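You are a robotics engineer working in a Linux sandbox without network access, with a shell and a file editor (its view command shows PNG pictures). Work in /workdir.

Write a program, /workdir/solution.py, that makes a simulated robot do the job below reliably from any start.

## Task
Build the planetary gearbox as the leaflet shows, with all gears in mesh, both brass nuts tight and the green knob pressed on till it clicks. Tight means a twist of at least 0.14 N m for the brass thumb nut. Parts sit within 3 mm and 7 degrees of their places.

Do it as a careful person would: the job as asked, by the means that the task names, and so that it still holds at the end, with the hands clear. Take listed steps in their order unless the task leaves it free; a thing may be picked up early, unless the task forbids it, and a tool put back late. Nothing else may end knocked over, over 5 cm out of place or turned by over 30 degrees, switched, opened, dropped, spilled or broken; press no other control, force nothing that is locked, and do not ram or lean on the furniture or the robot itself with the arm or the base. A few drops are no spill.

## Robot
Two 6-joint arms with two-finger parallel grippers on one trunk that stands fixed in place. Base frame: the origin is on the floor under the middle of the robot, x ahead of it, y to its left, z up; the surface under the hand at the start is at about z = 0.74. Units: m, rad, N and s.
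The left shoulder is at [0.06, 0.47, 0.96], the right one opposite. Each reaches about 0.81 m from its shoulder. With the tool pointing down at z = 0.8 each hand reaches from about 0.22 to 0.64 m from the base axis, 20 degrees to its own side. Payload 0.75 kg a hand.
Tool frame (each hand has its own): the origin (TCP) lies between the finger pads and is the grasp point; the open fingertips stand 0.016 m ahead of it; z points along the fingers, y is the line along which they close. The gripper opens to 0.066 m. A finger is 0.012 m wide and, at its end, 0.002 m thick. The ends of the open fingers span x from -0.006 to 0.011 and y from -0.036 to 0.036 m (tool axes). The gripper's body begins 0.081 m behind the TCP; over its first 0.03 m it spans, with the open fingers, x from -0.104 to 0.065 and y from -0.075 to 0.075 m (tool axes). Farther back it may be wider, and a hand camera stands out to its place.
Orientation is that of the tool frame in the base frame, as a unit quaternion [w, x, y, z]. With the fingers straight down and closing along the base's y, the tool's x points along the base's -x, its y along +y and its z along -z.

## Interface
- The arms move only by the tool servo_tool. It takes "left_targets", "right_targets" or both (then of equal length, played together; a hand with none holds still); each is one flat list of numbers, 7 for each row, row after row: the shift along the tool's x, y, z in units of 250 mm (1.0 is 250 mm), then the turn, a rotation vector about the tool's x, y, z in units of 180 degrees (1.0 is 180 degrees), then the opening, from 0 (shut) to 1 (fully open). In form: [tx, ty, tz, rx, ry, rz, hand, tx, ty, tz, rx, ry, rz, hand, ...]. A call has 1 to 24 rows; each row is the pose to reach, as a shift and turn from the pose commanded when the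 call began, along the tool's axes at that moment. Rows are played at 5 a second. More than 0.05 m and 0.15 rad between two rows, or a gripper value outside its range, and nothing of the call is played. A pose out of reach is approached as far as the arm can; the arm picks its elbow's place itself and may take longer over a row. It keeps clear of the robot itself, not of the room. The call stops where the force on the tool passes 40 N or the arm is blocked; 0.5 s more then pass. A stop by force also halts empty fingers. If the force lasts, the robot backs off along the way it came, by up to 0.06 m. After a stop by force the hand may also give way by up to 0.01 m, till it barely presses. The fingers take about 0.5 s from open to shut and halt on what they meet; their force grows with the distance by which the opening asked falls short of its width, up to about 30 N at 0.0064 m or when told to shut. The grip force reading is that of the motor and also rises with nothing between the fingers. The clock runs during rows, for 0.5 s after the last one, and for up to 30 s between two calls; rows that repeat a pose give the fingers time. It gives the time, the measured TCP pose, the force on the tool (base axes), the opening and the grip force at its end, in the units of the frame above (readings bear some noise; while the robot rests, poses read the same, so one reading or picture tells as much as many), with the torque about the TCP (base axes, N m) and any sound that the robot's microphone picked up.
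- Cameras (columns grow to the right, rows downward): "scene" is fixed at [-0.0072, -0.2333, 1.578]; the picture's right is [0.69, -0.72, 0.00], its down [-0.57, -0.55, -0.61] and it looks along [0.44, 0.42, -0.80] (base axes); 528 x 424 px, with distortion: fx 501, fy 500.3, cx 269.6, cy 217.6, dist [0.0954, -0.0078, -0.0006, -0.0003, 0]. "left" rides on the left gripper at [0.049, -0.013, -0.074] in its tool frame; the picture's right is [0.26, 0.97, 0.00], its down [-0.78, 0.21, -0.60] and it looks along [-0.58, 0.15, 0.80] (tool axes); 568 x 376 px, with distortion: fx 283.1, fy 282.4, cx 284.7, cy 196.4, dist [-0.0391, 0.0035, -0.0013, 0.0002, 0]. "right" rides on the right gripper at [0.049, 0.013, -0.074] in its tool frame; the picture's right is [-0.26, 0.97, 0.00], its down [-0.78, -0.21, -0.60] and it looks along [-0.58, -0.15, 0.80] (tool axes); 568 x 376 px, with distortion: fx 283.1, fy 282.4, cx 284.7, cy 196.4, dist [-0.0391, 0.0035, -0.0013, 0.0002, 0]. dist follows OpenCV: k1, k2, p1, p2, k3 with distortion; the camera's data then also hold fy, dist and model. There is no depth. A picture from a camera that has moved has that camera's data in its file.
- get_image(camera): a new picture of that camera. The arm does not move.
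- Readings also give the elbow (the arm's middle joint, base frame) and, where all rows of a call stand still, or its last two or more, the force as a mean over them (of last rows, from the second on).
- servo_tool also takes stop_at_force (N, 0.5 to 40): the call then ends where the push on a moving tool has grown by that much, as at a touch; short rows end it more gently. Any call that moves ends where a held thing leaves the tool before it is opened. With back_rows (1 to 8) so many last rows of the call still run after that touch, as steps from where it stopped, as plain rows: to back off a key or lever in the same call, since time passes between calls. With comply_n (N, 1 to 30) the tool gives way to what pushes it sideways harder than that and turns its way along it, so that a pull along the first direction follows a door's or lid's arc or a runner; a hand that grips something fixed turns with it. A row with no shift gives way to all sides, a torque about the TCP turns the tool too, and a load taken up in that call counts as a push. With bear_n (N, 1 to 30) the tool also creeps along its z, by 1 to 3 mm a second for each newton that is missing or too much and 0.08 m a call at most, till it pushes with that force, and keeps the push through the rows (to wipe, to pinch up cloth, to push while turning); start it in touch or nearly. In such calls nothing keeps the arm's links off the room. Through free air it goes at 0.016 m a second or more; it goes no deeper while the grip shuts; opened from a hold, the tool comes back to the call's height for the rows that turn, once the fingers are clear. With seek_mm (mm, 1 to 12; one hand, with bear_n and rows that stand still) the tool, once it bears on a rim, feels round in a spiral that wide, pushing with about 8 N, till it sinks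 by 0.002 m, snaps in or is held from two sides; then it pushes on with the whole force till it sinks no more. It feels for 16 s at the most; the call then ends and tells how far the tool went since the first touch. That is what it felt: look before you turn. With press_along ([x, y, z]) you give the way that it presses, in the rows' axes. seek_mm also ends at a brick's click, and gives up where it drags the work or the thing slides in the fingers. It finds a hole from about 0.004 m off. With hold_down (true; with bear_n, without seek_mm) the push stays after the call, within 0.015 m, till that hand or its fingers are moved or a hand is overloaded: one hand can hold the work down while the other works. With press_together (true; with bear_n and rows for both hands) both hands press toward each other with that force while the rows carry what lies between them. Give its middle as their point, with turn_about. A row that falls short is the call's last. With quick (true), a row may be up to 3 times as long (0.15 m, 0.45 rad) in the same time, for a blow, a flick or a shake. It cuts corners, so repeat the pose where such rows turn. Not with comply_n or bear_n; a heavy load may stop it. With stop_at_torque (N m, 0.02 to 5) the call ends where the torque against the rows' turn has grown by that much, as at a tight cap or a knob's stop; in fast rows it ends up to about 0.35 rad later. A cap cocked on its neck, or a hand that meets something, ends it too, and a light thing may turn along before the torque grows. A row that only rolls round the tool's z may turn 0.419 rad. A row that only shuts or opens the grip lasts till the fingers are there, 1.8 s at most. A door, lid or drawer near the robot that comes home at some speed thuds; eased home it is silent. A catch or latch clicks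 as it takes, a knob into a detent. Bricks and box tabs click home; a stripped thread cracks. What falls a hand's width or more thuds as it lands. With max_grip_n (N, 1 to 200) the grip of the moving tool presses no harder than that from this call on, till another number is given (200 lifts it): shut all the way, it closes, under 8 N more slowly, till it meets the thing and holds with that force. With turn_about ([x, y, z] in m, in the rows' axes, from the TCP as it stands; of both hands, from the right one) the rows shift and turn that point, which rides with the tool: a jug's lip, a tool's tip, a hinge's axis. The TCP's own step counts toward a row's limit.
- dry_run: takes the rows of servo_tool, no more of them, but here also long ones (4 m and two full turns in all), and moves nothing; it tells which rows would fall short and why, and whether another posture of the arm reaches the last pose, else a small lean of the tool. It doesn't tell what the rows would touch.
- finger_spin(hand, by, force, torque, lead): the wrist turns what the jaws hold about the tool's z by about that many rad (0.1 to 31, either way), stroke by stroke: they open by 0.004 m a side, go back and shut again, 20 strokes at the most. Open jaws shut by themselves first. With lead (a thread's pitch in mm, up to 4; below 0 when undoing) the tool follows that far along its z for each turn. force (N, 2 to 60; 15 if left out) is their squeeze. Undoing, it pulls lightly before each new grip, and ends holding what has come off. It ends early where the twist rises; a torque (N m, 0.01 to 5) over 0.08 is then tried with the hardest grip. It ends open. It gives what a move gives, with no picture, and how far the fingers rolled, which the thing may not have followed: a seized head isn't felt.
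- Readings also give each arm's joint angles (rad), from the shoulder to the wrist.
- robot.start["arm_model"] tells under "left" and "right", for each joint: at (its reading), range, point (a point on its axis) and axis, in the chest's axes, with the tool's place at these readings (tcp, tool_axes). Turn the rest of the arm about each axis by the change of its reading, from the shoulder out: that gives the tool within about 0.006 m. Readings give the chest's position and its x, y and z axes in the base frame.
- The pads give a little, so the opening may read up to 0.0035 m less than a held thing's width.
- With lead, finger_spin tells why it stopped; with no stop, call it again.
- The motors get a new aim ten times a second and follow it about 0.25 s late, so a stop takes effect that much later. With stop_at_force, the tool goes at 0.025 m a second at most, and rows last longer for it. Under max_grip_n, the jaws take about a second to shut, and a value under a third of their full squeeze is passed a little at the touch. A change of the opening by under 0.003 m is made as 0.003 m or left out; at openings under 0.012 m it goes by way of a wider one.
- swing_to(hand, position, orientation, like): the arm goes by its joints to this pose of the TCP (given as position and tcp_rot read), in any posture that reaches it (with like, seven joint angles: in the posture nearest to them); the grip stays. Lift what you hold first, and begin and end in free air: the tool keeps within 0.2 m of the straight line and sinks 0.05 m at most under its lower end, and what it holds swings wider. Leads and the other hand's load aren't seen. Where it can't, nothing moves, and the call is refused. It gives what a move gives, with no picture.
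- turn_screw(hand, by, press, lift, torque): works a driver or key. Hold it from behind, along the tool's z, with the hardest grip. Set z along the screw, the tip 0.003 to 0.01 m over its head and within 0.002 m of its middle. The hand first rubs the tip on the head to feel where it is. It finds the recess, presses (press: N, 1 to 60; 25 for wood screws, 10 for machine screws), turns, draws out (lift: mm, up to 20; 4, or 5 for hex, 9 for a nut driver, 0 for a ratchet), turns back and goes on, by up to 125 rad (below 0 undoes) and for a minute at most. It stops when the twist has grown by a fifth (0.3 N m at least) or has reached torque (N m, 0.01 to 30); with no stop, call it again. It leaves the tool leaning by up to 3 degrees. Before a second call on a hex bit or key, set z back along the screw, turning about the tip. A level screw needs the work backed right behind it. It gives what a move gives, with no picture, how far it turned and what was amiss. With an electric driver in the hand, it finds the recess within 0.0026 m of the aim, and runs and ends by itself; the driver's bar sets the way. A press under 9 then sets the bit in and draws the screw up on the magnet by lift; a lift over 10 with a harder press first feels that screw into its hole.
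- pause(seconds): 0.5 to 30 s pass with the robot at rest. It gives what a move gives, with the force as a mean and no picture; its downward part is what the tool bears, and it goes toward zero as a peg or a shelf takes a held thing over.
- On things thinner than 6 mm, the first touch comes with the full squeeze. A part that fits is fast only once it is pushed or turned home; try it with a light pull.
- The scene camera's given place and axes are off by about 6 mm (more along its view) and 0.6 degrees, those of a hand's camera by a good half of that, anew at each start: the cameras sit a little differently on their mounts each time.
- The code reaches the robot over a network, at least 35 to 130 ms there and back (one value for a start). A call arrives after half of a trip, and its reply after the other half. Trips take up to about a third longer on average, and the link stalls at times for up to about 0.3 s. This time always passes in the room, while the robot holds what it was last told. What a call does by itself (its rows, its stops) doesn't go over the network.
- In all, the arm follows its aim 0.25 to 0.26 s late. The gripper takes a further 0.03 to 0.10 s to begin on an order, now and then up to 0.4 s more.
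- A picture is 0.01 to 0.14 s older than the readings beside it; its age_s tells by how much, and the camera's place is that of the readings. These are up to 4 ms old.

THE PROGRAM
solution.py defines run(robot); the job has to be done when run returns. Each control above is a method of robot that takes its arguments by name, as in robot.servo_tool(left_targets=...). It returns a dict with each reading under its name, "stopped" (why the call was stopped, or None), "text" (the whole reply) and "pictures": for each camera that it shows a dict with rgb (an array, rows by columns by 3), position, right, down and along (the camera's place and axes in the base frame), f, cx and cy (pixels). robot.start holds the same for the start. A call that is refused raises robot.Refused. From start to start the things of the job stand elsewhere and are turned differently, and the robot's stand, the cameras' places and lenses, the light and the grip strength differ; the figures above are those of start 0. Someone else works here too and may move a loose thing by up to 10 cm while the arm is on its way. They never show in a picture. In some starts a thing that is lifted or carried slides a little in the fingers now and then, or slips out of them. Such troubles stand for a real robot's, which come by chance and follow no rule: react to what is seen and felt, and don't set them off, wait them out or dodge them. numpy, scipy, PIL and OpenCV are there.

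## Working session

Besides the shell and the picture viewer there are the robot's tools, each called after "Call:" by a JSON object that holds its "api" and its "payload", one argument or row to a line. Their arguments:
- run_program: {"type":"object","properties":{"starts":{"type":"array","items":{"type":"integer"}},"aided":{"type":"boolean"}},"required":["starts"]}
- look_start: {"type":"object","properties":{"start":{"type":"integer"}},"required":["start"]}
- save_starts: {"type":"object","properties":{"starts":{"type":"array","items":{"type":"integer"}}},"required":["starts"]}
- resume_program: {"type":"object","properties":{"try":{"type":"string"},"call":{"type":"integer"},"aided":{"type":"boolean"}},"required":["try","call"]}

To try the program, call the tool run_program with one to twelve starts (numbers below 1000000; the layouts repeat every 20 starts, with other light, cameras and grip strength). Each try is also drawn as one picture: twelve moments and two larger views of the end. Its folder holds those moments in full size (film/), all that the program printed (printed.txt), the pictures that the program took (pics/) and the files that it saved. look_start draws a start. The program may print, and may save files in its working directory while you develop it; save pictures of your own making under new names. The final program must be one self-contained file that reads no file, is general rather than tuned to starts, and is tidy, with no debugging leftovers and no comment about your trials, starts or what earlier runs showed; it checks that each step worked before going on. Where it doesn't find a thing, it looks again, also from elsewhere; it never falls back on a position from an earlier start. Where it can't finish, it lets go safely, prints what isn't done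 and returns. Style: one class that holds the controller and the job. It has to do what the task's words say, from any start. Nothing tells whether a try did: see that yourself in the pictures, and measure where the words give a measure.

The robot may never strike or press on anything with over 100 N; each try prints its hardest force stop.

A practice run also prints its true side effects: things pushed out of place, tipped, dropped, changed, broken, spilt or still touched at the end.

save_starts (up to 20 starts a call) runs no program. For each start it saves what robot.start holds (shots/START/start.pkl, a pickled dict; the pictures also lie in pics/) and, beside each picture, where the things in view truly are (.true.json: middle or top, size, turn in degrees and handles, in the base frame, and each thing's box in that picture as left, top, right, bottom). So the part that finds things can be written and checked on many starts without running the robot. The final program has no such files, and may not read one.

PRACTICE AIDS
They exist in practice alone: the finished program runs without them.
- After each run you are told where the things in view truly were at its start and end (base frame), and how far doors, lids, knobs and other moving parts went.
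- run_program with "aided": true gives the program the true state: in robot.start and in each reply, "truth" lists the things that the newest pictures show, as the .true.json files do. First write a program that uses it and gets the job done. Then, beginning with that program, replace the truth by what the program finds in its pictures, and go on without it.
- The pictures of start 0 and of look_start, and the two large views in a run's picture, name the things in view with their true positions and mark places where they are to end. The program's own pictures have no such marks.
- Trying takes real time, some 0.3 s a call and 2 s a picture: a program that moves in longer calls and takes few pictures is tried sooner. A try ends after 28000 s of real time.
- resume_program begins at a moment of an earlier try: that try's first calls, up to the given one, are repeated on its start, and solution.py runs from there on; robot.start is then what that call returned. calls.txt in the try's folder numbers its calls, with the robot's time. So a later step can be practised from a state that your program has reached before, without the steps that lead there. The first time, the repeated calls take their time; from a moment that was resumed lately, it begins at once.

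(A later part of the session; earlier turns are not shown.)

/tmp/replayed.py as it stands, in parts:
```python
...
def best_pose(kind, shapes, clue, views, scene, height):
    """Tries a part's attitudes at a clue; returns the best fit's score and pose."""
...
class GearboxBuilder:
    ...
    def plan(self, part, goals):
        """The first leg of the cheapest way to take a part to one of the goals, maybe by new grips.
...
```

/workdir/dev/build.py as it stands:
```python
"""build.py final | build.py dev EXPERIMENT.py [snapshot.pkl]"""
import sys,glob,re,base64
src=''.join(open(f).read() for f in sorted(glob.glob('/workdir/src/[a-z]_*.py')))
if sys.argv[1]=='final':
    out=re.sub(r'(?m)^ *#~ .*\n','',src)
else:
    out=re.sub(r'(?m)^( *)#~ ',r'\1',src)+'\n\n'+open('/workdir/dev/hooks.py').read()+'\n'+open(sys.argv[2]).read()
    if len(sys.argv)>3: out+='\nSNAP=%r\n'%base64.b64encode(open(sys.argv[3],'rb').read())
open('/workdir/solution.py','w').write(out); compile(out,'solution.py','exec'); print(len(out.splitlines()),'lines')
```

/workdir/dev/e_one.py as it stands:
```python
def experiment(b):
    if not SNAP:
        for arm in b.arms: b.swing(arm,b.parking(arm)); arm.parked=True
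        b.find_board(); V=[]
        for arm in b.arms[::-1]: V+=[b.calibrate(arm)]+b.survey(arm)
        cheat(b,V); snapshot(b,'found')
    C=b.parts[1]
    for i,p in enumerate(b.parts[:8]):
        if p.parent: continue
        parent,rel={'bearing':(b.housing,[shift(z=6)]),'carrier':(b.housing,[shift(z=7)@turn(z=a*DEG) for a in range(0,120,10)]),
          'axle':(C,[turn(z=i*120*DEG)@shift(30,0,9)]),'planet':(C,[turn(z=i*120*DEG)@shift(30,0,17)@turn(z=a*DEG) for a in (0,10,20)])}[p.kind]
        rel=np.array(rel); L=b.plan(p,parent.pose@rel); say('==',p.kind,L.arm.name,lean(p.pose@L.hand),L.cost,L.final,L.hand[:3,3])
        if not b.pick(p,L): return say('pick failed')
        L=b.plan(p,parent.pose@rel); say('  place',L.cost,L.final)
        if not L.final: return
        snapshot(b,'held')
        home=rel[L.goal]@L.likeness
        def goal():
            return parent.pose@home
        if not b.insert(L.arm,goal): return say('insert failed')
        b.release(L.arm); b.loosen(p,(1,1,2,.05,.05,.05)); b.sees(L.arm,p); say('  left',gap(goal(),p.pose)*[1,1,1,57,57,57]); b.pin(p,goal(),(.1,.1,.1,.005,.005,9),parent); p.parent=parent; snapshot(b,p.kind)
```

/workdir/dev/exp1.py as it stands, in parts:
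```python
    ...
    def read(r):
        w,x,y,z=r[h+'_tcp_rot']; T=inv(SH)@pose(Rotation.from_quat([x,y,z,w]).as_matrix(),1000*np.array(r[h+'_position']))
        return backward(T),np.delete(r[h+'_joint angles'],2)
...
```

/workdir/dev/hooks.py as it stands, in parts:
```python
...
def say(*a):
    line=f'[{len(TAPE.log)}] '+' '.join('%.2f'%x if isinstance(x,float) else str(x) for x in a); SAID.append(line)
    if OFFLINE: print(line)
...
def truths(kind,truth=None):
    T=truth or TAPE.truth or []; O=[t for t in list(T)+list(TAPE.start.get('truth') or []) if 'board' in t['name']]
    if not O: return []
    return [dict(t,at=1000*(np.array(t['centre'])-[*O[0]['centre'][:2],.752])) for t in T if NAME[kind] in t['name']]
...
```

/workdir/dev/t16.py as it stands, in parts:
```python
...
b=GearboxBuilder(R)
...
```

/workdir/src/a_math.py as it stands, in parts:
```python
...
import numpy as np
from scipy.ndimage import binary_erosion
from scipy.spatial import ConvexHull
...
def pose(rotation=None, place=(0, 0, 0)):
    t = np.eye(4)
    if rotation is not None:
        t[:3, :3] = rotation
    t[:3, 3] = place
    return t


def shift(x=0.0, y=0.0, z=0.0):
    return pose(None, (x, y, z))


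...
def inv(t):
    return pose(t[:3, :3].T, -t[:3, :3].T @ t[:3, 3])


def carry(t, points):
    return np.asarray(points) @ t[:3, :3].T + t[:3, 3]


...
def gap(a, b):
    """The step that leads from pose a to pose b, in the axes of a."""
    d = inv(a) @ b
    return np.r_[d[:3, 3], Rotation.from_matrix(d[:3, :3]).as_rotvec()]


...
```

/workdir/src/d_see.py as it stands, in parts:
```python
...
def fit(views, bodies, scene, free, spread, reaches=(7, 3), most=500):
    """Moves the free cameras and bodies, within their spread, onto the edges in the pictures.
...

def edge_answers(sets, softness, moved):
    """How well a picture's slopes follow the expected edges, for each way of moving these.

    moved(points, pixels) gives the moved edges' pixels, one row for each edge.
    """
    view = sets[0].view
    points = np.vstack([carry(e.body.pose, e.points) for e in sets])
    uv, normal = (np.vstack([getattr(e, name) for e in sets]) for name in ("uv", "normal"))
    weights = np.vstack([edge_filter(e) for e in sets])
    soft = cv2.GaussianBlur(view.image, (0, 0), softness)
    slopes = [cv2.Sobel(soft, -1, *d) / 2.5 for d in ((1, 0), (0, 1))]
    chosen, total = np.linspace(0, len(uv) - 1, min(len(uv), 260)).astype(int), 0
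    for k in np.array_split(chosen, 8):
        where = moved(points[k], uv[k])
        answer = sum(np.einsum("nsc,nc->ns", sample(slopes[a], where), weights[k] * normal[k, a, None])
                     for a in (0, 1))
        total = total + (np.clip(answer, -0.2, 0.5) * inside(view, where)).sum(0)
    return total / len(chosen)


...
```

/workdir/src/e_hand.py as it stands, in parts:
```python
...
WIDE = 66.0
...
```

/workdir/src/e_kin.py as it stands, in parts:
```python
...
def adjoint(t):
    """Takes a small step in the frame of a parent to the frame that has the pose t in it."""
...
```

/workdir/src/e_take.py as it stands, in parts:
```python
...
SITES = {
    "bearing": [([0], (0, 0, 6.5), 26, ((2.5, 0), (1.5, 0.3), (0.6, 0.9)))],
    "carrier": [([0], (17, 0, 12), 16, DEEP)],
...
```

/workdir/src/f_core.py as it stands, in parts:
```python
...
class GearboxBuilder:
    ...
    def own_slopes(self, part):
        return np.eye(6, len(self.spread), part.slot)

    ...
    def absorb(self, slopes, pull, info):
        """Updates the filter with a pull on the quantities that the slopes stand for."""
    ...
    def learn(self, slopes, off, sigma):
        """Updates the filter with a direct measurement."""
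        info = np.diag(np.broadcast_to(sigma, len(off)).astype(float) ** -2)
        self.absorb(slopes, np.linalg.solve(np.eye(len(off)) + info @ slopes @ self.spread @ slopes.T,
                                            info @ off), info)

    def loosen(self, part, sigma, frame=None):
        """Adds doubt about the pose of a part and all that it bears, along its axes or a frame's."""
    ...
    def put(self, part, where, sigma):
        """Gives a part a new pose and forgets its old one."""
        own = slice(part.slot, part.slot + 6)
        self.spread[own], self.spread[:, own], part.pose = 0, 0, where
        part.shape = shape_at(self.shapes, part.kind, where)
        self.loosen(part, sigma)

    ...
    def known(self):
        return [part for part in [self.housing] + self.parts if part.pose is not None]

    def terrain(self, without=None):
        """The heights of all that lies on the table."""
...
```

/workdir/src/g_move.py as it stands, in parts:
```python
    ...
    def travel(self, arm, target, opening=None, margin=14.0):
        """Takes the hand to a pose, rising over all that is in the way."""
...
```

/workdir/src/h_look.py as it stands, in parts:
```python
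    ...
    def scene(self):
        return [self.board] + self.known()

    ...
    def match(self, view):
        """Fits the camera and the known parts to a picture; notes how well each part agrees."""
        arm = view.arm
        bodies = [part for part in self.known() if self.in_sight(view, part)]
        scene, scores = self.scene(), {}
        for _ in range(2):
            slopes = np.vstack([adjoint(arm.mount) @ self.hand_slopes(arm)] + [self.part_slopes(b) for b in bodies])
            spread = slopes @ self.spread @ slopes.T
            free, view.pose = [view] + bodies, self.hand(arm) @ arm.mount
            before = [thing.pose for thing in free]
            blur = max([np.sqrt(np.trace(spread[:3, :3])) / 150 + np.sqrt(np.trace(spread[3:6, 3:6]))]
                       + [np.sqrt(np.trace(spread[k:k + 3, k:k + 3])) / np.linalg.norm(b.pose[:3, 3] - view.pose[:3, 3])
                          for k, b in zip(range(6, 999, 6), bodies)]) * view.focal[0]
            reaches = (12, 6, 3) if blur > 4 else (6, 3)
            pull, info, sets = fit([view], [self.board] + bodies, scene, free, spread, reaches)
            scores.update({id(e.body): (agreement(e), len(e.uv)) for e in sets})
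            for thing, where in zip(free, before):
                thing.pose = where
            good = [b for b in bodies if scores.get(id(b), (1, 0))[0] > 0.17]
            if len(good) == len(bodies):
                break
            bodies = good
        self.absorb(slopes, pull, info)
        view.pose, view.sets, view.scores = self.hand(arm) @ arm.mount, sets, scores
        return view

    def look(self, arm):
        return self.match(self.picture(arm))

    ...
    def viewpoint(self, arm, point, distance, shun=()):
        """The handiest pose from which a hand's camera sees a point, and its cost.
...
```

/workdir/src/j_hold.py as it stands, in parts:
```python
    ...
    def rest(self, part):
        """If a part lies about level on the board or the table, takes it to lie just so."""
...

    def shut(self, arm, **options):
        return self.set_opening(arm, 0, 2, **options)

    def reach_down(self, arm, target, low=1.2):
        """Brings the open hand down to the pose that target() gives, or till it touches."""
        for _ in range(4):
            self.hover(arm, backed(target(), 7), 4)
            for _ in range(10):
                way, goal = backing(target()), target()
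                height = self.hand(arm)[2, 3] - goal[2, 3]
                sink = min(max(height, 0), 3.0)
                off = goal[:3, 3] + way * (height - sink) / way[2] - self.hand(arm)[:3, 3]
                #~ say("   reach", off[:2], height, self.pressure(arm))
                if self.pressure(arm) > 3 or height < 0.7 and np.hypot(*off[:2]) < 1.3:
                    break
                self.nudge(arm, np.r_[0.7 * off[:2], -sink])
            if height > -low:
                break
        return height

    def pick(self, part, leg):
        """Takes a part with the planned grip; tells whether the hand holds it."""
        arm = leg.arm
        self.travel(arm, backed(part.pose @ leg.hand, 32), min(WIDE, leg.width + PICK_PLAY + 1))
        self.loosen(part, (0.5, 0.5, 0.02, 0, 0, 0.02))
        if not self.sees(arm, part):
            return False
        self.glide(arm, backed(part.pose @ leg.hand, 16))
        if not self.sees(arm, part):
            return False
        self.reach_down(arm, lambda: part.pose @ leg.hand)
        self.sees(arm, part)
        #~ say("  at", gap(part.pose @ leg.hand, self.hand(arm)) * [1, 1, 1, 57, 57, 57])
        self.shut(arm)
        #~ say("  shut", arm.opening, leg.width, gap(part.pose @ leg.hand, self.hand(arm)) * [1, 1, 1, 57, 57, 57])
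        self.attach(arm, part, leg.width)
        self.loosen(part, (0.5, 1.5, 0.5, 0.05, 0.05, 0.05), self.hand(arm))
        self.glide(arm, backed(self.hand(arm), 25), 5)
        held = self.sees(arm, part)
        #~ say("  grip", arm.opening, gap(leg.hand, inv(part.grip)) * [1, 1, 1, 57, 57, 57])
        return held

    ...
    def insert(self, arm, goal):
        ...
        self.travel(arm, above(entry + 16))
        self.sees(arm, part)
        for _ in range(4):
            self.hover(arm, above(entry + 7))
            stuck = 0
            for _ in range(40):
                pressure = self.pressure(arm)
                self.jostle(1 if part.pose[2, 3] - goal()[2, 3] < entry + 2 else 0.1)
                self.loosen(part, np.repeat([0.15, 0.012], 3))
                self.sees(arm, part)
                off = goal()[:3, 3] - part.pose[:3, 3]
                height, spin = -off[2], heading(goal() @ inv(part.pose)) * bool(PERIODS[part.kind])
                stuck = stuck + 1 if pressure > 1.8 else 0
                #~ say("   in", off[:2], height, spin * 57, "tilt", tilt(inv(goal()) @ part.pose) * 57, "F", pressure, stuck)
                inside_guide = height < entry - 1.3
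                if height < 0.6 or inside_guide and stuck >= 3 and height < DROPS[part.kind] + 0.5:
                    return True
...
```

```bash
cd /workdir; cat > dev/sub.py <<'EOF'
def sub(f,a,b):
    p='/workdir/'+(f if '/' in f else 'src/'+f); s=open(p).read(); assert s.count(a)==1,(f,a,s.count(a)); open(p,'w').write(s.replace(a,b))
def between(f,a,b,new):
    p='/workdir/'+(f if '/' in f else 'src/'+f); s=open(p).read(); i=s.index(a); j=s.index(b,i) if b else len(s); open(p,'w').write(s[:i]+new+s[j:])
EOF
PYTHONPATH=dev python - <<'EOF'
from sub import *
sub('d_see.py','''def edge_answers(''','''def sighting_doubt(view, body):
    """The spread of the errors in a body's pose that one picture cannot be rid of, most of all in range."""
    way = body.shape.middle - carry(inv(body.pose), view.pose[:3, 3])
    radius = np.linalg.norm(body.shape.hi - body.shape.lo) / 3
    pixel = np.linalg.norm(way) / view.focal[0]
    errors = np.c_[adjoint(shift(*-body.shape.middle)) * pixel * np.repeat([0.3, 1 / radius], 3),
                   np.r_[way * pixel / radius, 0, 0, 0]]
    return errors @ errors.T


def edge_answers(''')
sub('h_look.py','''            pull, info, sets = fit([view], [self.board] + bodies, scene, free, spread, reaches)
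''','''            noise = block_diag(np.zeros((6, 6)), *(sighting_doubt(view, body) for body in bodies))
            pull, info, sets = fit([view], [self.board] + bodies, scene, free, spread + noise, reaches)
''')
sub('h_look.py','''        self.absorb(slopes, pull, info)
''','''        self.absorb(slopes, pull, np.linalg.solve(np.eye(len(pull)) + info @ noise, info))
''')
sub('a_math.py','from scipy.ndimage','from scipy.linalg import block_diag\nfrom scipy.ndimage')
sub('j_hold.py','''    def shut(self''','''    def may_slide(self, arm, amount=1.0):
        """Allows for a held part to slide up or down in the fingers and to swivel between them."""
        hand = self.hand(arm)
        self.loosen(arm.held, (0, 0, 0.25 * amount, 0, 0, 0), shift(*hand[:3, 3]))
        self.loosen(arm.held, amount * np.array([0.05, 0.04, 0.03, 0.003, 0.015, 0.003]), hand @ shift(z=-2))

    def shut(self''')
sub('j_hold.py','self.loosen(part, np.repeat([0.15, 0.012], 3))','self.may_slide(arm, 1 if pressure > 1 else 0.3)')
sub('j_hold.py','''        self.loosen(part, (0.5, 1.5, 0.5, 0.05, 0.05, 0.05), self.hand(arm))
''','''        self.loosen(part, (0.25, 1.5, 0.25, 0.03, 0.02, 0.05), self.hand(arm) @ shift(z=-2))
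        self.learn(adjoint(inv(part.grip))[[1, 3]] @ self.own_slopes(part), gap(np.eye(4), inv(leg.hand @ part.grip))[[1, 3]], (0.25, 0.015))
''')
sub('e_take.py','((2.5, 0), (1.5, 0.3), (0.6, 0.9))','((1.5, 0), (0.6, 0.4))')
sub('j_hold.py','sink = min(max(height, 0), 3.0)','sink = np.clip(0.8 * height - 0.2, 0, 3.0)')
sub('j_hold.py','height < 0.7 and','height < 0.8 and')
sub('dev/e_one.py',"""        if not b.pick(p,L): return say('pick failed')
""","""        while not b.pick(p,L):
            say('pick failed')
            if L.arm.held: return
            V=[]
            for d in ((0,0),(0,80),(0,-80)): b.travel(L.arm,b.viewpoint(L.arm,(*(p.pose[:2,3]+d),0),235)[0],WIDE); V.append(b.look(L.arm))
            t=min([t for t in truths(p.kind) if all(np.linalg.norm(t['at'][:2]-o.pose[:2,3])>10 for o in b.known() if o.kind==p.kind and o is not p)],key=lambda t:np.linalg.norm(t['at']-p.pose[:3,3])); p.pose=None
            sc,w=best_pose(p.kind,b.shapes,(1,*t['at'][:2],int(p.kind=='axle' and 45<t['tilt']<135)),V,b.scene(),b.terrain()); b.put(p,w,(1.5,1.5,1.5,.08,.08,.08)); b.rest(p); L=b.plan(p,parent.pose@rel)
""")
EOF
cat > dev/lg.sh <<'EOF'
#!/bin/bash
# compact log: lg.sh RUNGLOB [lines]
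sed -n '/==/,$p' $(ls -d /workdir/runs/$1*|head -1)/said.txt | grep -v "reach\|sees\|  at\|  shut" | awk '/   in /{n++; last=$0; next} {if(n)print n" steps; last:",last; n=0; print} END{if(n)print n" steps; last:",last}' | tr -s ' ' | cut -c1-130 | tail -${2:-70}
EOF
chmod +x dev/lg.sh; python dev/build.py dev dev/e_one.py
```

```text
1691 lines
```

Call:
{"api": "run_program", "payload": {
  "starts": [105,100],
  "aided": true
}}

```text
start 105: the program ran to its end; ended at 326 s after 208 calls; force stops 0; side effects: none; picture: runs/020_start105/film.png
truly, at the start (base frame, m): black ball bearing middle [0.55, 0.358, 0.756], turned -19.0 degrees; teal planet carrier middle [0.473, 0.386, 0.76], turned 11.0 degrees; steel planet axle middle [0.529, 0.312, 0.764], turned -135.0 degrees; orange planet gear middle [0.468, 0.193, 0.759], turned 90.0 degrees; steel planet axle middle [0.48, 0.244, 0.764], turned 34.0 degrees; orange planet gear middle [0.495, -0.105, 0.759], turned -90.0 degrees; steel planet axle middle [0.395, 0.139, 0.752], turned -123.0 degrees; orange planet gear middle [0.495, -0.16, 0.759], turned -90.0 degrees; grey ring gear middle [0.632, 0.265, 0.759], turned 177.0 degrees; yellow sun gear middle [0.412, -0.235, 0.775], turned 13.0 degrees; white gearbox cover middle [0.617, -0.134, 0.758], turned 151.0 degrees; brass thumb nut middle [0.361, 0.033, 0.746], turned -164.0 degrees; brass thumb nut middle [0.432, -0.115, 0.758], turned -90.0 degrees; green drive knob middle [0.423, -0.172, 0.759], turned 173.0 degrees; black gearbox housing middle [0.53, 0.07, 0.779], turned -90.0 degrees; gearbox kit board middle [0.53, 0.07, 0.75], turned -90.0 degrees
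truly, at the end (base frame, m): black ball bearing middle [0.53, 0.07, 0.762], turned -160.0 degrees; teal planet carrier middle [0.534, 0.064, 0.768], turned -144.0 degrees; steel planet axle middle [0.542, 0.097, 0.78], turned -66.0 degrees; orange planet gear middle [0.468, 0.193, 0.759], turned 90.0 degrees; steel planet axle middle [0.5, 0.067, 0.78], turned 137.0 degrees; orange planet gear middle [0.495, -0.105, 0.759], turned -90.0 degrees; steel planet axle middle [0.395, 0.139, 0.752], turned -123.0 degrees; orange planet gear middle [0.495, -0.16, 0.759], turned -90.0 degrees; grey ring gear middle [0.632, 0.265, 0.759], turned 177.0 degrees; yellow sun gear middle [0.412, -0.235, 0.775], turned 13.0 degrees; white gearbox cover middle [0.617, -0.134, 0.758], turned 151.0 degrees; brass thumb nut middle [0.361, 0.033, 0.746], turned -164.0 degrees; brass thumb nut middle [0.432, -0.115, 0.758], turned -90.0 degrees; green drive knob middle [0.423, -0.172, 0.759], turned 173.0 degrees; black gearbox housing middle [0.53, 0.07, 0.779], turned -90.0 degrees; gearbox kit board middle [0.53, 0.07, 0.75], turned -90.0 degrees
calls 208 cpu 19

start 100: the program ran to its end; ended at 508 s after 382 calls; force stops 0; side effects: none; picture: runs/020_start100/film.png
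truly, at the start (base frame, m): black ball bearing middle [0.417, 0.338, 0.756], turned -141.0 degrees; teal planet carrier middle [0.385, 0.493, 0.753], turned -149.0 degrees; steel planet axle middle [0.465, 0.373, 0.764], turned -114.0 degrees; orange planet gear middle [0.333, 0.175, 0.753], turned 175.0 degrees; steel planet axle middle [0.354, 0.391, 0.764], turned 77.0 degrees; orange planet gear middle [0.445, -0.005, 0.759], turned -90.0 degrees; steel planet axle middle [0.489, 0.478, 0.764], turned -87.0 degrees; orange planet gear middle [0.445, -0.06, 0.759], turned -90.0 degrees; grey ring gear middle [0.542, 0.365, 0.759], turned -90.0 degrees; yellow sun gear middle [0.441, -0.171, 0.762], turned -170.0 degrees; white gearbox cover middle [0.565, -0.018, 0.758], turned -117.0 degrees; brass thumb nut middle [0.336, 0.219, 0.746], turned 175.0 degrees; brass thumb nut middle [0.352, -0.02, 0.758], turned -16.0 degrees; green drive knob middle [0.359, -0.086, 0.759], turned -1.0 degrees; black gearbox housing middle [0.48, 0.17, 0.779], turned -90.0 degrees; gearbox kit board middle [0.48, 0.17, 0.75], turned -90.0 degrees
truly, at the end (base frame, m): black ball bearing middle [0.48, 0.17, 0.762], turned -44.0 degrees; teal planet carrier middle [0.487, 0.168, 0.767], turned -106.0 degrees; steel planet axle middle [0.509, 0.161, 0.78], turned 39.0 degrees; orange planet gear middle [0.509, 0.162, 0.783], turned -136.0 degrees; steel planet axle middle [0.473, 0.199, 0.78], turned -17.0 degrees; orange planet gear middle [0.473, 0.199, 0.783], turned 64.0 degrees; steel planet axle middle [0.459, 0.149, 0.78], turned -121.0 degrees; orange planet gear middle [0.459, 0.149, 0.783], turned -16.0 degrees; grey ring gear middle [0.542, 0.365, 0.759],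 turned -90.0 degrees; yellow sun gear middle [0.441, -0.171, 0.762], turned -170.0 degrees; white gearbox cover middle [0.565, -0.018, 0.758], turned -117.0 degrees; brass thumb nut middle [0.336, 0.219, 0.746], turned 175.0 degrees; brass thumb nut middle [0.352, -0.02, 0.758], turned -16.0 degrees; green drive knob middle [0.359, -0.086, 0.759], turned -1.0 degrees; black gearbox housing middle [0.48, 0.17, 0.779], turned -90.0 degrees; gearbox kit board middle [0.48, 0.17, 0.75], turned -90.0 degrees
calls 382 cpu 32
```

```bash
cd /workdir; dev/lg.sh 020_start105; echo; dev/lg.sh 020_start100
```

```text
[53] == bearing left 15.00 0.20 True [0.09 0.38 5.05]
[64] grip 24.40 [ 0.3 -0.31 -0.58 0.14 0.26 -0.2 ]
[64] place 0.10 True
8 steps; last: [84] in [-0.28 0.27] 1.66 0.00 tilt 2.64 F 3.08 3
[88] left [-0.35 0.54 1.54 2.48 0.99 0.02]
[88] == carrier left 15.03 0.20 True [16.35 0. 9.59]
[101] grip 14.80 [ 0.61 -0.13 0.59 0.31 -0.71 -0.25]
[101] place 0.10 True
8 steps; last: [120] in [-0.12 0.14] -0.17 -0.30 tilt 0.85 F 1.10 0
[124] left [-0.1 0.05 -0.95 0.81 -0.47 0.33]
[124] == axle left 15.00 0.20 True [ 0.19 -0.62 14.59]
[137] grip 8.40 [ 0.98 0.47 -0.24 -0.14 0.33 1.29]
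[137] place 0.10 True
6 steps; last: [153] in [ 0.71 -0.94] 0.06 0.00 tilt 1.47 F -1.03 0
[157] left [ 0.35 1.58 -0.9 0.15 -1.18 -4.44]
[157] == axle left 15.00 0.20 True [ 0.03 -0.65 14.59]
[171] grip 8.80 [-0.51 -0.25 -0.37 0.33 0.54 0.53]
[171] place 0.10 True
8 steps; last: [191] in [-0.43 -0.44] -0.31 0.00 tilt 1.53 F 0.20 0
[195] left [ 0.41 1.13 -1.18 0.38 -1.56 -5.19]
[195] == axle left 20.00 0.26 True [ 0.71 0.48 14.65]
[208] grip 0.00 [-0.34 -1.04 0.15 0.17 -0.18 0.46]
[208] pick failed

[52] == bearing left 15.00 0.21 True [0.06 0.38 5.05]
[64] grip 24.60 [ 0.69 -0.48 -0.29 -0.05 -0.68 -2.94]
[64] place 0.11 True
10 steps; last: [87] in [-0.15 0.21] 1.42 -0.00 tilt 0.37 F 6.83 3
[91] left [-0.25 0.26 1. 1.49 0.45 0.49]
[91] == carrier left 18.77 0.29 True [16.78 0. 9.51]
[104] grip 14.70 [-0. -0.18 0.49 0.11 0.09 0.64]
[104] place 0.13 True
9 steps; last: [124] in [-0.15 0.04] -0.43 -0.10 tilt 0.71 F 0.68 0
[128] left [ 0.13 0.03 -0.52 0.89 -0.56 -0.1 ]
[128] == axle left 14.99 0.21 True [-0.12 -0.64 14.59]
[140] grip 8.60 [ 0.24 0.67 -0.15 0.15 0.74 -0.32]
[140] place 0.10 True
8 steps; last: [159] in [-0.31 -0.66] 0.15 0.00 tilt 1.97 F 0.74 0
[163] left [ 0.09 0.22 -1.25 -1.07 -1.61 0.12]
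[163] == axle left 15.00 0.21 True [-0.31 0.57 14.59]
[176] grip 8.60 [ 0.68 -0.65 0.22 0.35 0.42 0.57]
[176] place 0.10 True
7 steps; last: [193] in [-0.18 -0.22] -0.95 0.00 tilt 1.10 F 0.81 0
[197] left [ 0.25 0.07 -2.76 1.53 0.41 -2.66]
[197] == axle left 15.00 0.21 True [ 0.05 0.64 14.59]
[209] grip 8.80 [ 0.12 -0.18 0.05 -0.27 0.13 -0.01]
[209] place 0.10 True
10 steps; last: [231] in [ 0.49 -1.12] 0.22 0.00 tilt 3.81 F -1.34 0
[235] left [ -0.7 0.8 -0.9 3.02 2.11 -10.32]
[235] == planet left 2.60 0.30 True [-1.06 0. 5.73]
[250] grip 33.70 [-0.85 -0.07 1.85 0.01 -0.78 -0.19]
[250] place 0.13 True
15 steps; last: [282] in [-0.32 0.49] 0.45 0.37 tilt 1.46 F 1.44 0
[286] left [-0.03 0.44 -0.57 -0.88 1.59 -0.36]
[286] == planet left 15.00 0.21 True [-0. -0.65 5.59]
[309] grip 33.70 [-0.3 -0.14 0.49 -0.13 -0.24 -0.36]
[309] place 0.10 True
11 steps; last: [335] in [-0.01 -0.02] -0.45 -0.53 tilt 1.14 F -0.19 0
[339] left [ 0.14 0.01 -0.48 -1.16 -0.88 0.6 ]
[339] == planet left 25.00 0.35 True [ 0.91 -0.53 5.73]
[354] grip 33.70 [ 1.24 -0.28 -0.71 -0.12 0.45 -0.18]
[354] place 0.14 True
11 steps; last: [378] in [-0.45 0.26] -0.88 -0.62 tilt 2.19 F 0.81 0
[382] left [-0.24 -0.11 -0.86 1.85 0.58 0.41]
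```

```bash
cd /workdir && ls && wc -l src/*.py dev/*.py && cat src/a_math.py src/b_shape.py src/c_kit.py
```

```text
dev
pics
runs
shots
solution.py
src
start0
summ.py
summ.txt
v
    75 src/a_math.py
   116 src/b_shape.py
    69 src/c_kit.py
   273 src/d_see.py
    96 src/e_hand.py
    78 src/e_kin.py
    30 src/e_land.py
   154 src/e_search.py
    73 src/e_take.py
   157 src/f_core.py
   140 src/g_move.py
   133 src/h_look.py
    87 src/i_plan.py
   115 src/j_hold.py
    11 dev/an1.py
    19 dev/an2.py
    45 dev/ba.py
    32 dev/base0.py
    62 dev/base1.py
     9 dev/build.py
    18 dev/core.py
     9 dev/crops.py
    37 dev/data.py
    11 dev/e_fine.py
    27 dev/e_one.py
    12 dev/e_rep.py
    10 dev/e_seek.py
     8 dev/e_survey.py
    15 dev/e_touch.py
    23 dev/exp1.py
    20 dev/fing.py
    44 dev/fing2.py
     7 dev/geo0.py
    65 dev/hooks.py
    15 dev/mkviews.py
    40 dev/parts.py
    23 dev/plot.py
    36 dev/replay.py
    12 dev/show.py
    12 dev/snap.py
     4 dev/sub.py
    27 dev/t1.py
     8 dev/t10.py
    13 dev/t11.py
    17 dev/t12.py
     5 dev/t13.py
    13 dev/t14.py
    13 dev/t15.py
    20 dev/t16.py
    13 dev/t17.py
     9 dev/t18.py
    37 dev/t19.py
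    26 dev/t2.py
     7 dev/t20.py
    11 dev/t21.py
     9 dev/t3.py
    40 dev/t4.py
     9 dev/t5.py
    40 dev/t6.py
    38 dev/t7.py
    20 dev/t8.py
    24 dev/t9.py
  2621 total
"""Assembles the planetary gearbox kit with two arms, guided by the hand cameras.

Lengths are in mm. The work frame has its origin on the top of the kit board, under the
middle of the housing, with x away from the robot and z up. Poses are 4 x 4 matrices.
"""
from types import SimpleNamespace as Record

import cv2
import numpy as np
from scipy.linalg import block_diag
from scipy.ndimage import binary_erosion
from scipy.spatial import ConvexHull
from scipy.spatial.transform import Rotation

DEG = np.pi / 180
UP = np.array([0.0, 0.0, 1.0])


# ---------------------------------------------------------------- poses

def unit(v):
    return v / (np.linalg.norm(v, axis=-1, keepdims=True) + 1e-12)


def wrap(angle, period=2 * np.pi):
    return (angle + period / 2) % period - period / 2


def pose(rotation=None, place=(0, 0, 0)):
    t = np.eye(4)
    if rotation is not None:
        t[:3, :3] = rotation
    t[:3, 3] = place
    return t


def shift(x=0.0, y=0.0, z=0.0):
    return pose(None, (x, y, z))


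def turn(x=0.0, y=0.0, z=0.0):
    return pose(cv2.Rodrigues(np.array([x, y, z], float))[0])


def inv(t):
    return pose(t[:3, :3].T, -t[:3, :3].T @ t[:3, 3])


def carry(t, points):
    return np.asarray(points) @ t[:3, :3].T + t[:3, 3]


def step(v):
    """The pose of a shift v[:3] and a rotation vector v[3:]."""
    return shift(*v[:3]) @ turn(*v[3:])


def gap(a, b):
    """The step that leads from pose a to pose b, in the axes of a."""
    d = inv(a) @ b
    return np.r_[d[:3, 3], Rotation.from_matrix(d[:3, :3]).as_rotvec()]


def lifted(t, height):
    return shift(z=height) @ t


def tilt(t):
    return np.arccos(np.clip(t[2, 2], -1, 1))


def heading(t):
    return np.arctan2(t[1, 0] - t[0, 1], t[0, 0] + t[1, 1])


# ---------------------------------------------------------------- shapes

def disc(radius, x=0.0, y=0.0):
    a = np.linspace(0, 2 * np.pi, max(32, int(4 * radius)), endpoint=False)
    return np.c_[x + radius * np.cos(a), y + radius * np.sin(a)]


def box(x0, x1, y0, y1):
    return np.array([[x0, y0], [x1, y0], [x1, y1], [x0, y1]], float)


def spun(outline, angle):
    return outline @ turn(z=angle)[:2, :2].T


def cogs(count, flank):
    """An outline with a lobe on the x axis; flank lists (radius, half width), inside first."""
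    half = np.array([[np.sqrt(r * r - w * w), -w] for r, w in flank])
    lobe = np.r_[half, half[::-1] * [1, -1]]
    return np.vstack([spun(lobe, 2 * np.pi * k / count) for k in range(count)])


def filled(shape, points, margin=0.0):
    """Which points (in the shape's frame) lie in it; the margin thickens it along z."""
    cell = shape.cell_of(points[..., 0], points[..., 1])
    z = points[..., 2]
    return (z >= shape.low.take(cell) - margin) & (z <= shape.top.take(cell) + margin)


def make_shape(layers, cell=0.25, spacing=0.8):
    """A solid of prisms (outline, z0, z1, paint, bevel); the paint None cuts the prism away.

    It is kept as a map of its lower and of its upper face, with points along its edges.
    """
    corners = np.vstack([layer[0] for layer in layers])
    solid = [layer for layer in layers if layer[3]]
    lo = np.r_[corners.min(0) - 1, min(layer[1] for layer in solid)]
    hi = np.r_[corners.max(0) + 1, max(layer[2] for layer in solid)]
    nx, ny = np.ceil((hi - lo)[:2] / cell).astype(int) + 1

    def cell_of(x, y):
        column = np.clip(((x - lo[0]) / cell + 0.5).astype(np.int32), 0, nx - 1)
        return np.clip(((y - lo[1]) / cell + 0.5).astype(np.int32), 0, ny - 1) * nx + column

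    low, top = np.full((ny, nx), 1e3, np.float32), np.full((ny, nx), -1e3, np.float32)
    paints = np.zeros((ny, nx), np.uint8)
    for outline, z0, z1, paint, _ in layers:
        mask = np.zeros((ny, nx), np.uint8)
        cv2.fillPoly(mask, [np.round((outline - lo[:2]) / cell * 16).astype(np.int32)], 1, shift=4)
        mask = mask > 0
        if paint:
            paints[mask & (top <= z1 + 0.01)] = list(PAINTS).index(paint)
            low[mask], top[mask] = np.minimum(low[mask], z0), np.maximum(top[mask], z1)
        else:
            from_top, from_below = mask & (top <= z1 + 0.01), mask & (low >= z0 - 0.01)
            top[from_top] = np.minimum(top[from_top], z0)
            low[from_below] = np.maximum(low[from_below], z1)
    shape = Record(lo=lo, hi=hi, low=low, top=top, paints=paints, cell_of=cell_of, walls=[])

    edges = []
    for index, (outline, z0, z1, paint, bevel) in enumerate(layers):
        sides = np.roll(outline, -1, 0) - outline
        outward = np.c_[unit(sides)[:, ::-1] * ([1, -1] if paint else [-1, 1]), np.zeros(len(sides))]
        shape.walls.append(Record(corners=outline, outward=outward, z0=z0 + bevel, z1=z1 - bevel,
                                  index=index))
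        counts = np.maximum(1, np.round(np.linalg.norm(sides, axis=1) / spacing).astype(int))
        side = np.repeat(np.arange(len(sides)), counts)
        along = np.concatenate([(np.arange(n) + 0.5) / n for n in counts])
        flat, normal = outline[side] + sides[side] * along[:, None], outward[side]
        for level, z in enumerate((z0, z1)):
            points = np.c_[flat, np.full(len(flat), z)]
            probes = [points + normal * a + UP * b for a in (-0.45, 0.45) for b in (-0.1, 0.1)]
            full = np.array([filled(shape, probe) for probe in probes])
            inner, outer = (paints.take(cell_of(*probes[k].T[:2])) for k in (0, 2))
            keep = (full.sum(0) % 2 == 1) | (full[0] & full[2] & ~full[1] & (inner != outer))
            cap = np.where(full[0] ^ full[2], 1.0, -1.0)[:, None] * UP
            cut = (full.sum(0) == 1)[:, None] * bevel
            edges.append(np.c_[points, np.cross(UP, normal), normal, cap, cut,
                               np.full(len(flat), 3 * index + level)][keep])
    shape.edges = np.vstack(edges)
    shape.middle = (lo + hi) / 2
    return shape


def surface_points(shape):
    """Points a millimetre apart all over a shape."""
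    grid = np.stack(np.meshgrid(*(np.linspace(a, b, int(b - a) + 1) for a, b in zip(shape.lo, shape.hi))), -1)
    full = filled(shape, grid, 0.01)
    return grid[full & ~binary_erosion(full)]


def outline_points(shape, eye):
    """Points on the edges and wall silhouettes that an eye (in the shape's frame) may see.

    Each row holds the place, the edge's direction, the wall's normal and the edge's number.
    """
    e = shape.edges
    view = unit(eye - e[:, :3])
    wall, cap = (e[:, 6:9] * view).sum(1), (e[:, 9:12] * view).sum(1)
    on_wall = np.where((wall > 0) & (cap > 0), 0.5, np.abs(cap) > np.abs(wall))
    places = e[:, :3] - e[:, 12:13] * (e[:, 9:12] * on_wall[:, None] + e[:, 6:9] * (1 - on_wall[:, None]))
    rows = [np.c_[places, e[:, 3:9], e[:, 13]]]
    for w in shape.walls:
        levels = np.arange(w.z0 + 0.5, w.z1 - 0.4, 0.8)
        facing = ((eye[:2] - w.corners) * w.outward[:, :2]).sum(1) > 0
        at = np.flatnonzero(facing != np.roll(facing, 1))
        if len(levels) and len(at):
            k = np.repeat(at, len(levels))
            normal = unit(w.outward[k] + w.outward[k - 1])
            points = np.c_[w.corners[k], np.tile(levels, len(at))]
            keep = filled(shape, points - 0.4 * normal) & ~filled(shape, points + 0.5 * normal)
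            rows.append(np.c_[points, np.tile(UP, (len(k), 1)), normal,
                              np.full(len(k), 3 * w.index + 2)][keep])
    return np.vstack(rows)


# ---------------------------------------------------------------- the kit

TABLE = -12.0
PAINTS = {"table": (112, 113, 118), "finger": (32, 30, 29), "wood": (175, 160, 140),
          "label": (230, 220, 209), "black": (60, 58, 58), "grey": (135, 132, 131),
          "white": (208, 197, 186), "orange": (195, 103, 58), "teal": (52, 135, 130),
          "yellow": (178, 146, 40), "green": (72, 143, 70), "plate": (150, 144, 146),
          "brass": (170, 133, 58), "steel": (125, 120, 118)}
COLOURS = np.array(list(PAINTS.values()), float)
MIRRORS = np.array([name in ("brass", "steel") for name in PAINTS])
SIDES = (-1, 1)
THIRDS = (0, 120 * DEG, 240 * DEG)
STUD, ORBIT = 62.0, 30.0


def ears(z0, z1, paint):
    return [(outline, z0, z1, paint, 0) for s in SIDES
            for outline in (disc(9.5, 0, s * STUD), box(-9, 9, *sorted((s * 50, s * STUD))))]


def board_layers():
    layers = [(box(-129.8, 129.8, -319.7, 319.7), TABLE, 0, "wood", 0),
              (box(-125, -111, -65, 65), -1, 0, "label", 0)]
    layers += [(box(*sorted((a * x0, a * 62.7)), *sorted((b * y0, b * 81.5))), 0, 5, "orange", 0)
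               for a in SIDES for b in SIDES for x0, y0 in ((56, 59.1), (40.1, 75))]
    for x, y, radius, height in ((-100, 105, 9, 8), (-100, 145, 9, 8), (-100, 185, 9, 8),
                                 (-70, 255, 15, 9), (-35, -285, 12, 9)):
        layers += [(disc(radius, x, y), 0, height, "grey", 0), (disc(5.55, x, y), 0, height, None, 0)]
    return layers


def housing_layers():
    layers = [(box(-55.8, 55.8, -74.7, 74.7), 0, 6, "plate", 0)] + ears(6, 24, "black")
    for outer, inner, height in ((54, 47.25, 24), (38.9, 34.65, 14), (17.9, 13.4, 11)):
        layers += [(disc(outer), 6, height, "black", 0), (disc(inner), 6, height, None, 0),
                   (disc(inner), 0, 6, "plate", 0)]
    return layers + [(disc(2.8, 0, s * STUD), 24, 54, "steel", 1) for s in SIDES]


def part_layers():
    gear = cogs(12, [(12.1, 2.1), (15, 1.2), (17.2, 0.6)])
    gaps = spun(cogs(36, [(43.3, 3.1), (45, 2.8), (48, 0.8)]), 5 * DEG)
    arms = [(spun(outline, a), 7, 17, "teal", 0)
            for a in THIRDS for outline in (box(0, 26, -8, 8), disc(9, ORBIT))]
    spokes = [(spun(box(-6, 6, -48, 48), a), 3, 9, "white", 0) for a in (0, 90 * DEG)]
    return {
        "bearing": [(disc(13), 0, 8, "steel", 0.4), (disc(12.2), 0, 8, "plate", 0),
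                    (disc(11.1), 0, 8, "black", 0), (disc(7.15), 0, 8, "plate", 0),
                    (disc(5.4), 0, 8, None, 0)],
        "carrier": [(disc(5), 0, 7, "teal", 0.7), (disc(12), 7, 17, "teal", 0)] + arms
        + [(spun(disc(5.2, ORBIT), a), 9, 17, None, 0.7) for a in THIRDS]
        + [(disc(4.85), 9.5, 17, None, 0.7)],
        "axle": [(disc(5), 0, 24, "steel", 1)],
        "planet": [(gear, 0, 14, "orange", 0.4), (disc(5.2), 0, 14, None, 0.6)],
        "ring": [(disc(54.1), 0, 14, "grey", 0)] + ears(0, 14, "grey") + [(gaps, 0, 14, None, 0.3)]
        + [(disc(3.1, 0, s * STUD), 0, 14, None, 0.7) for s in SIDES],
        "sun": [(disc(4.5), 0, 7, "yellow", 0.7), (gear, 7, 21, "yellow", 0.4),
                (disc(6), 21, 35.5, "yellow", 0.3), (disc(4), 35.5, 46, "yellow", 0.7)],
        "cover": [(disc(54), 0, 9, "white", 0), (disc(47), 0, 9, None, 0)] + ears(0, 9, "white") + spokes
        + [(disc(13.1), 2, 13, "white", 0.3), (disc(6.25), 2, 13, None, 0.7)]
        + [(disc(3.1, 0, s * STUD), 0, 9, None, 0.7) for s in SIDES],
        "nut": [(disc(6.9), 0, 4, "brass", 0.3), (disc(10.25), 4, 13, "brass", 0.7),
                (disc(3.1), 0, 13, None, 0.5)],
        "knob": [(disc(15.6), 0, 14, "green", 1.1), (disc(4), 0, 11, None, 0.5)],
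        # A lying axle mirrors the table, and shows only as the image of the lamps in it.
        "streak": [(box(0, 1, -4, 4), 0, 24, "black", 0), (disc(1.4, 2.4), 1, 23, "label", 0)],
    }
```

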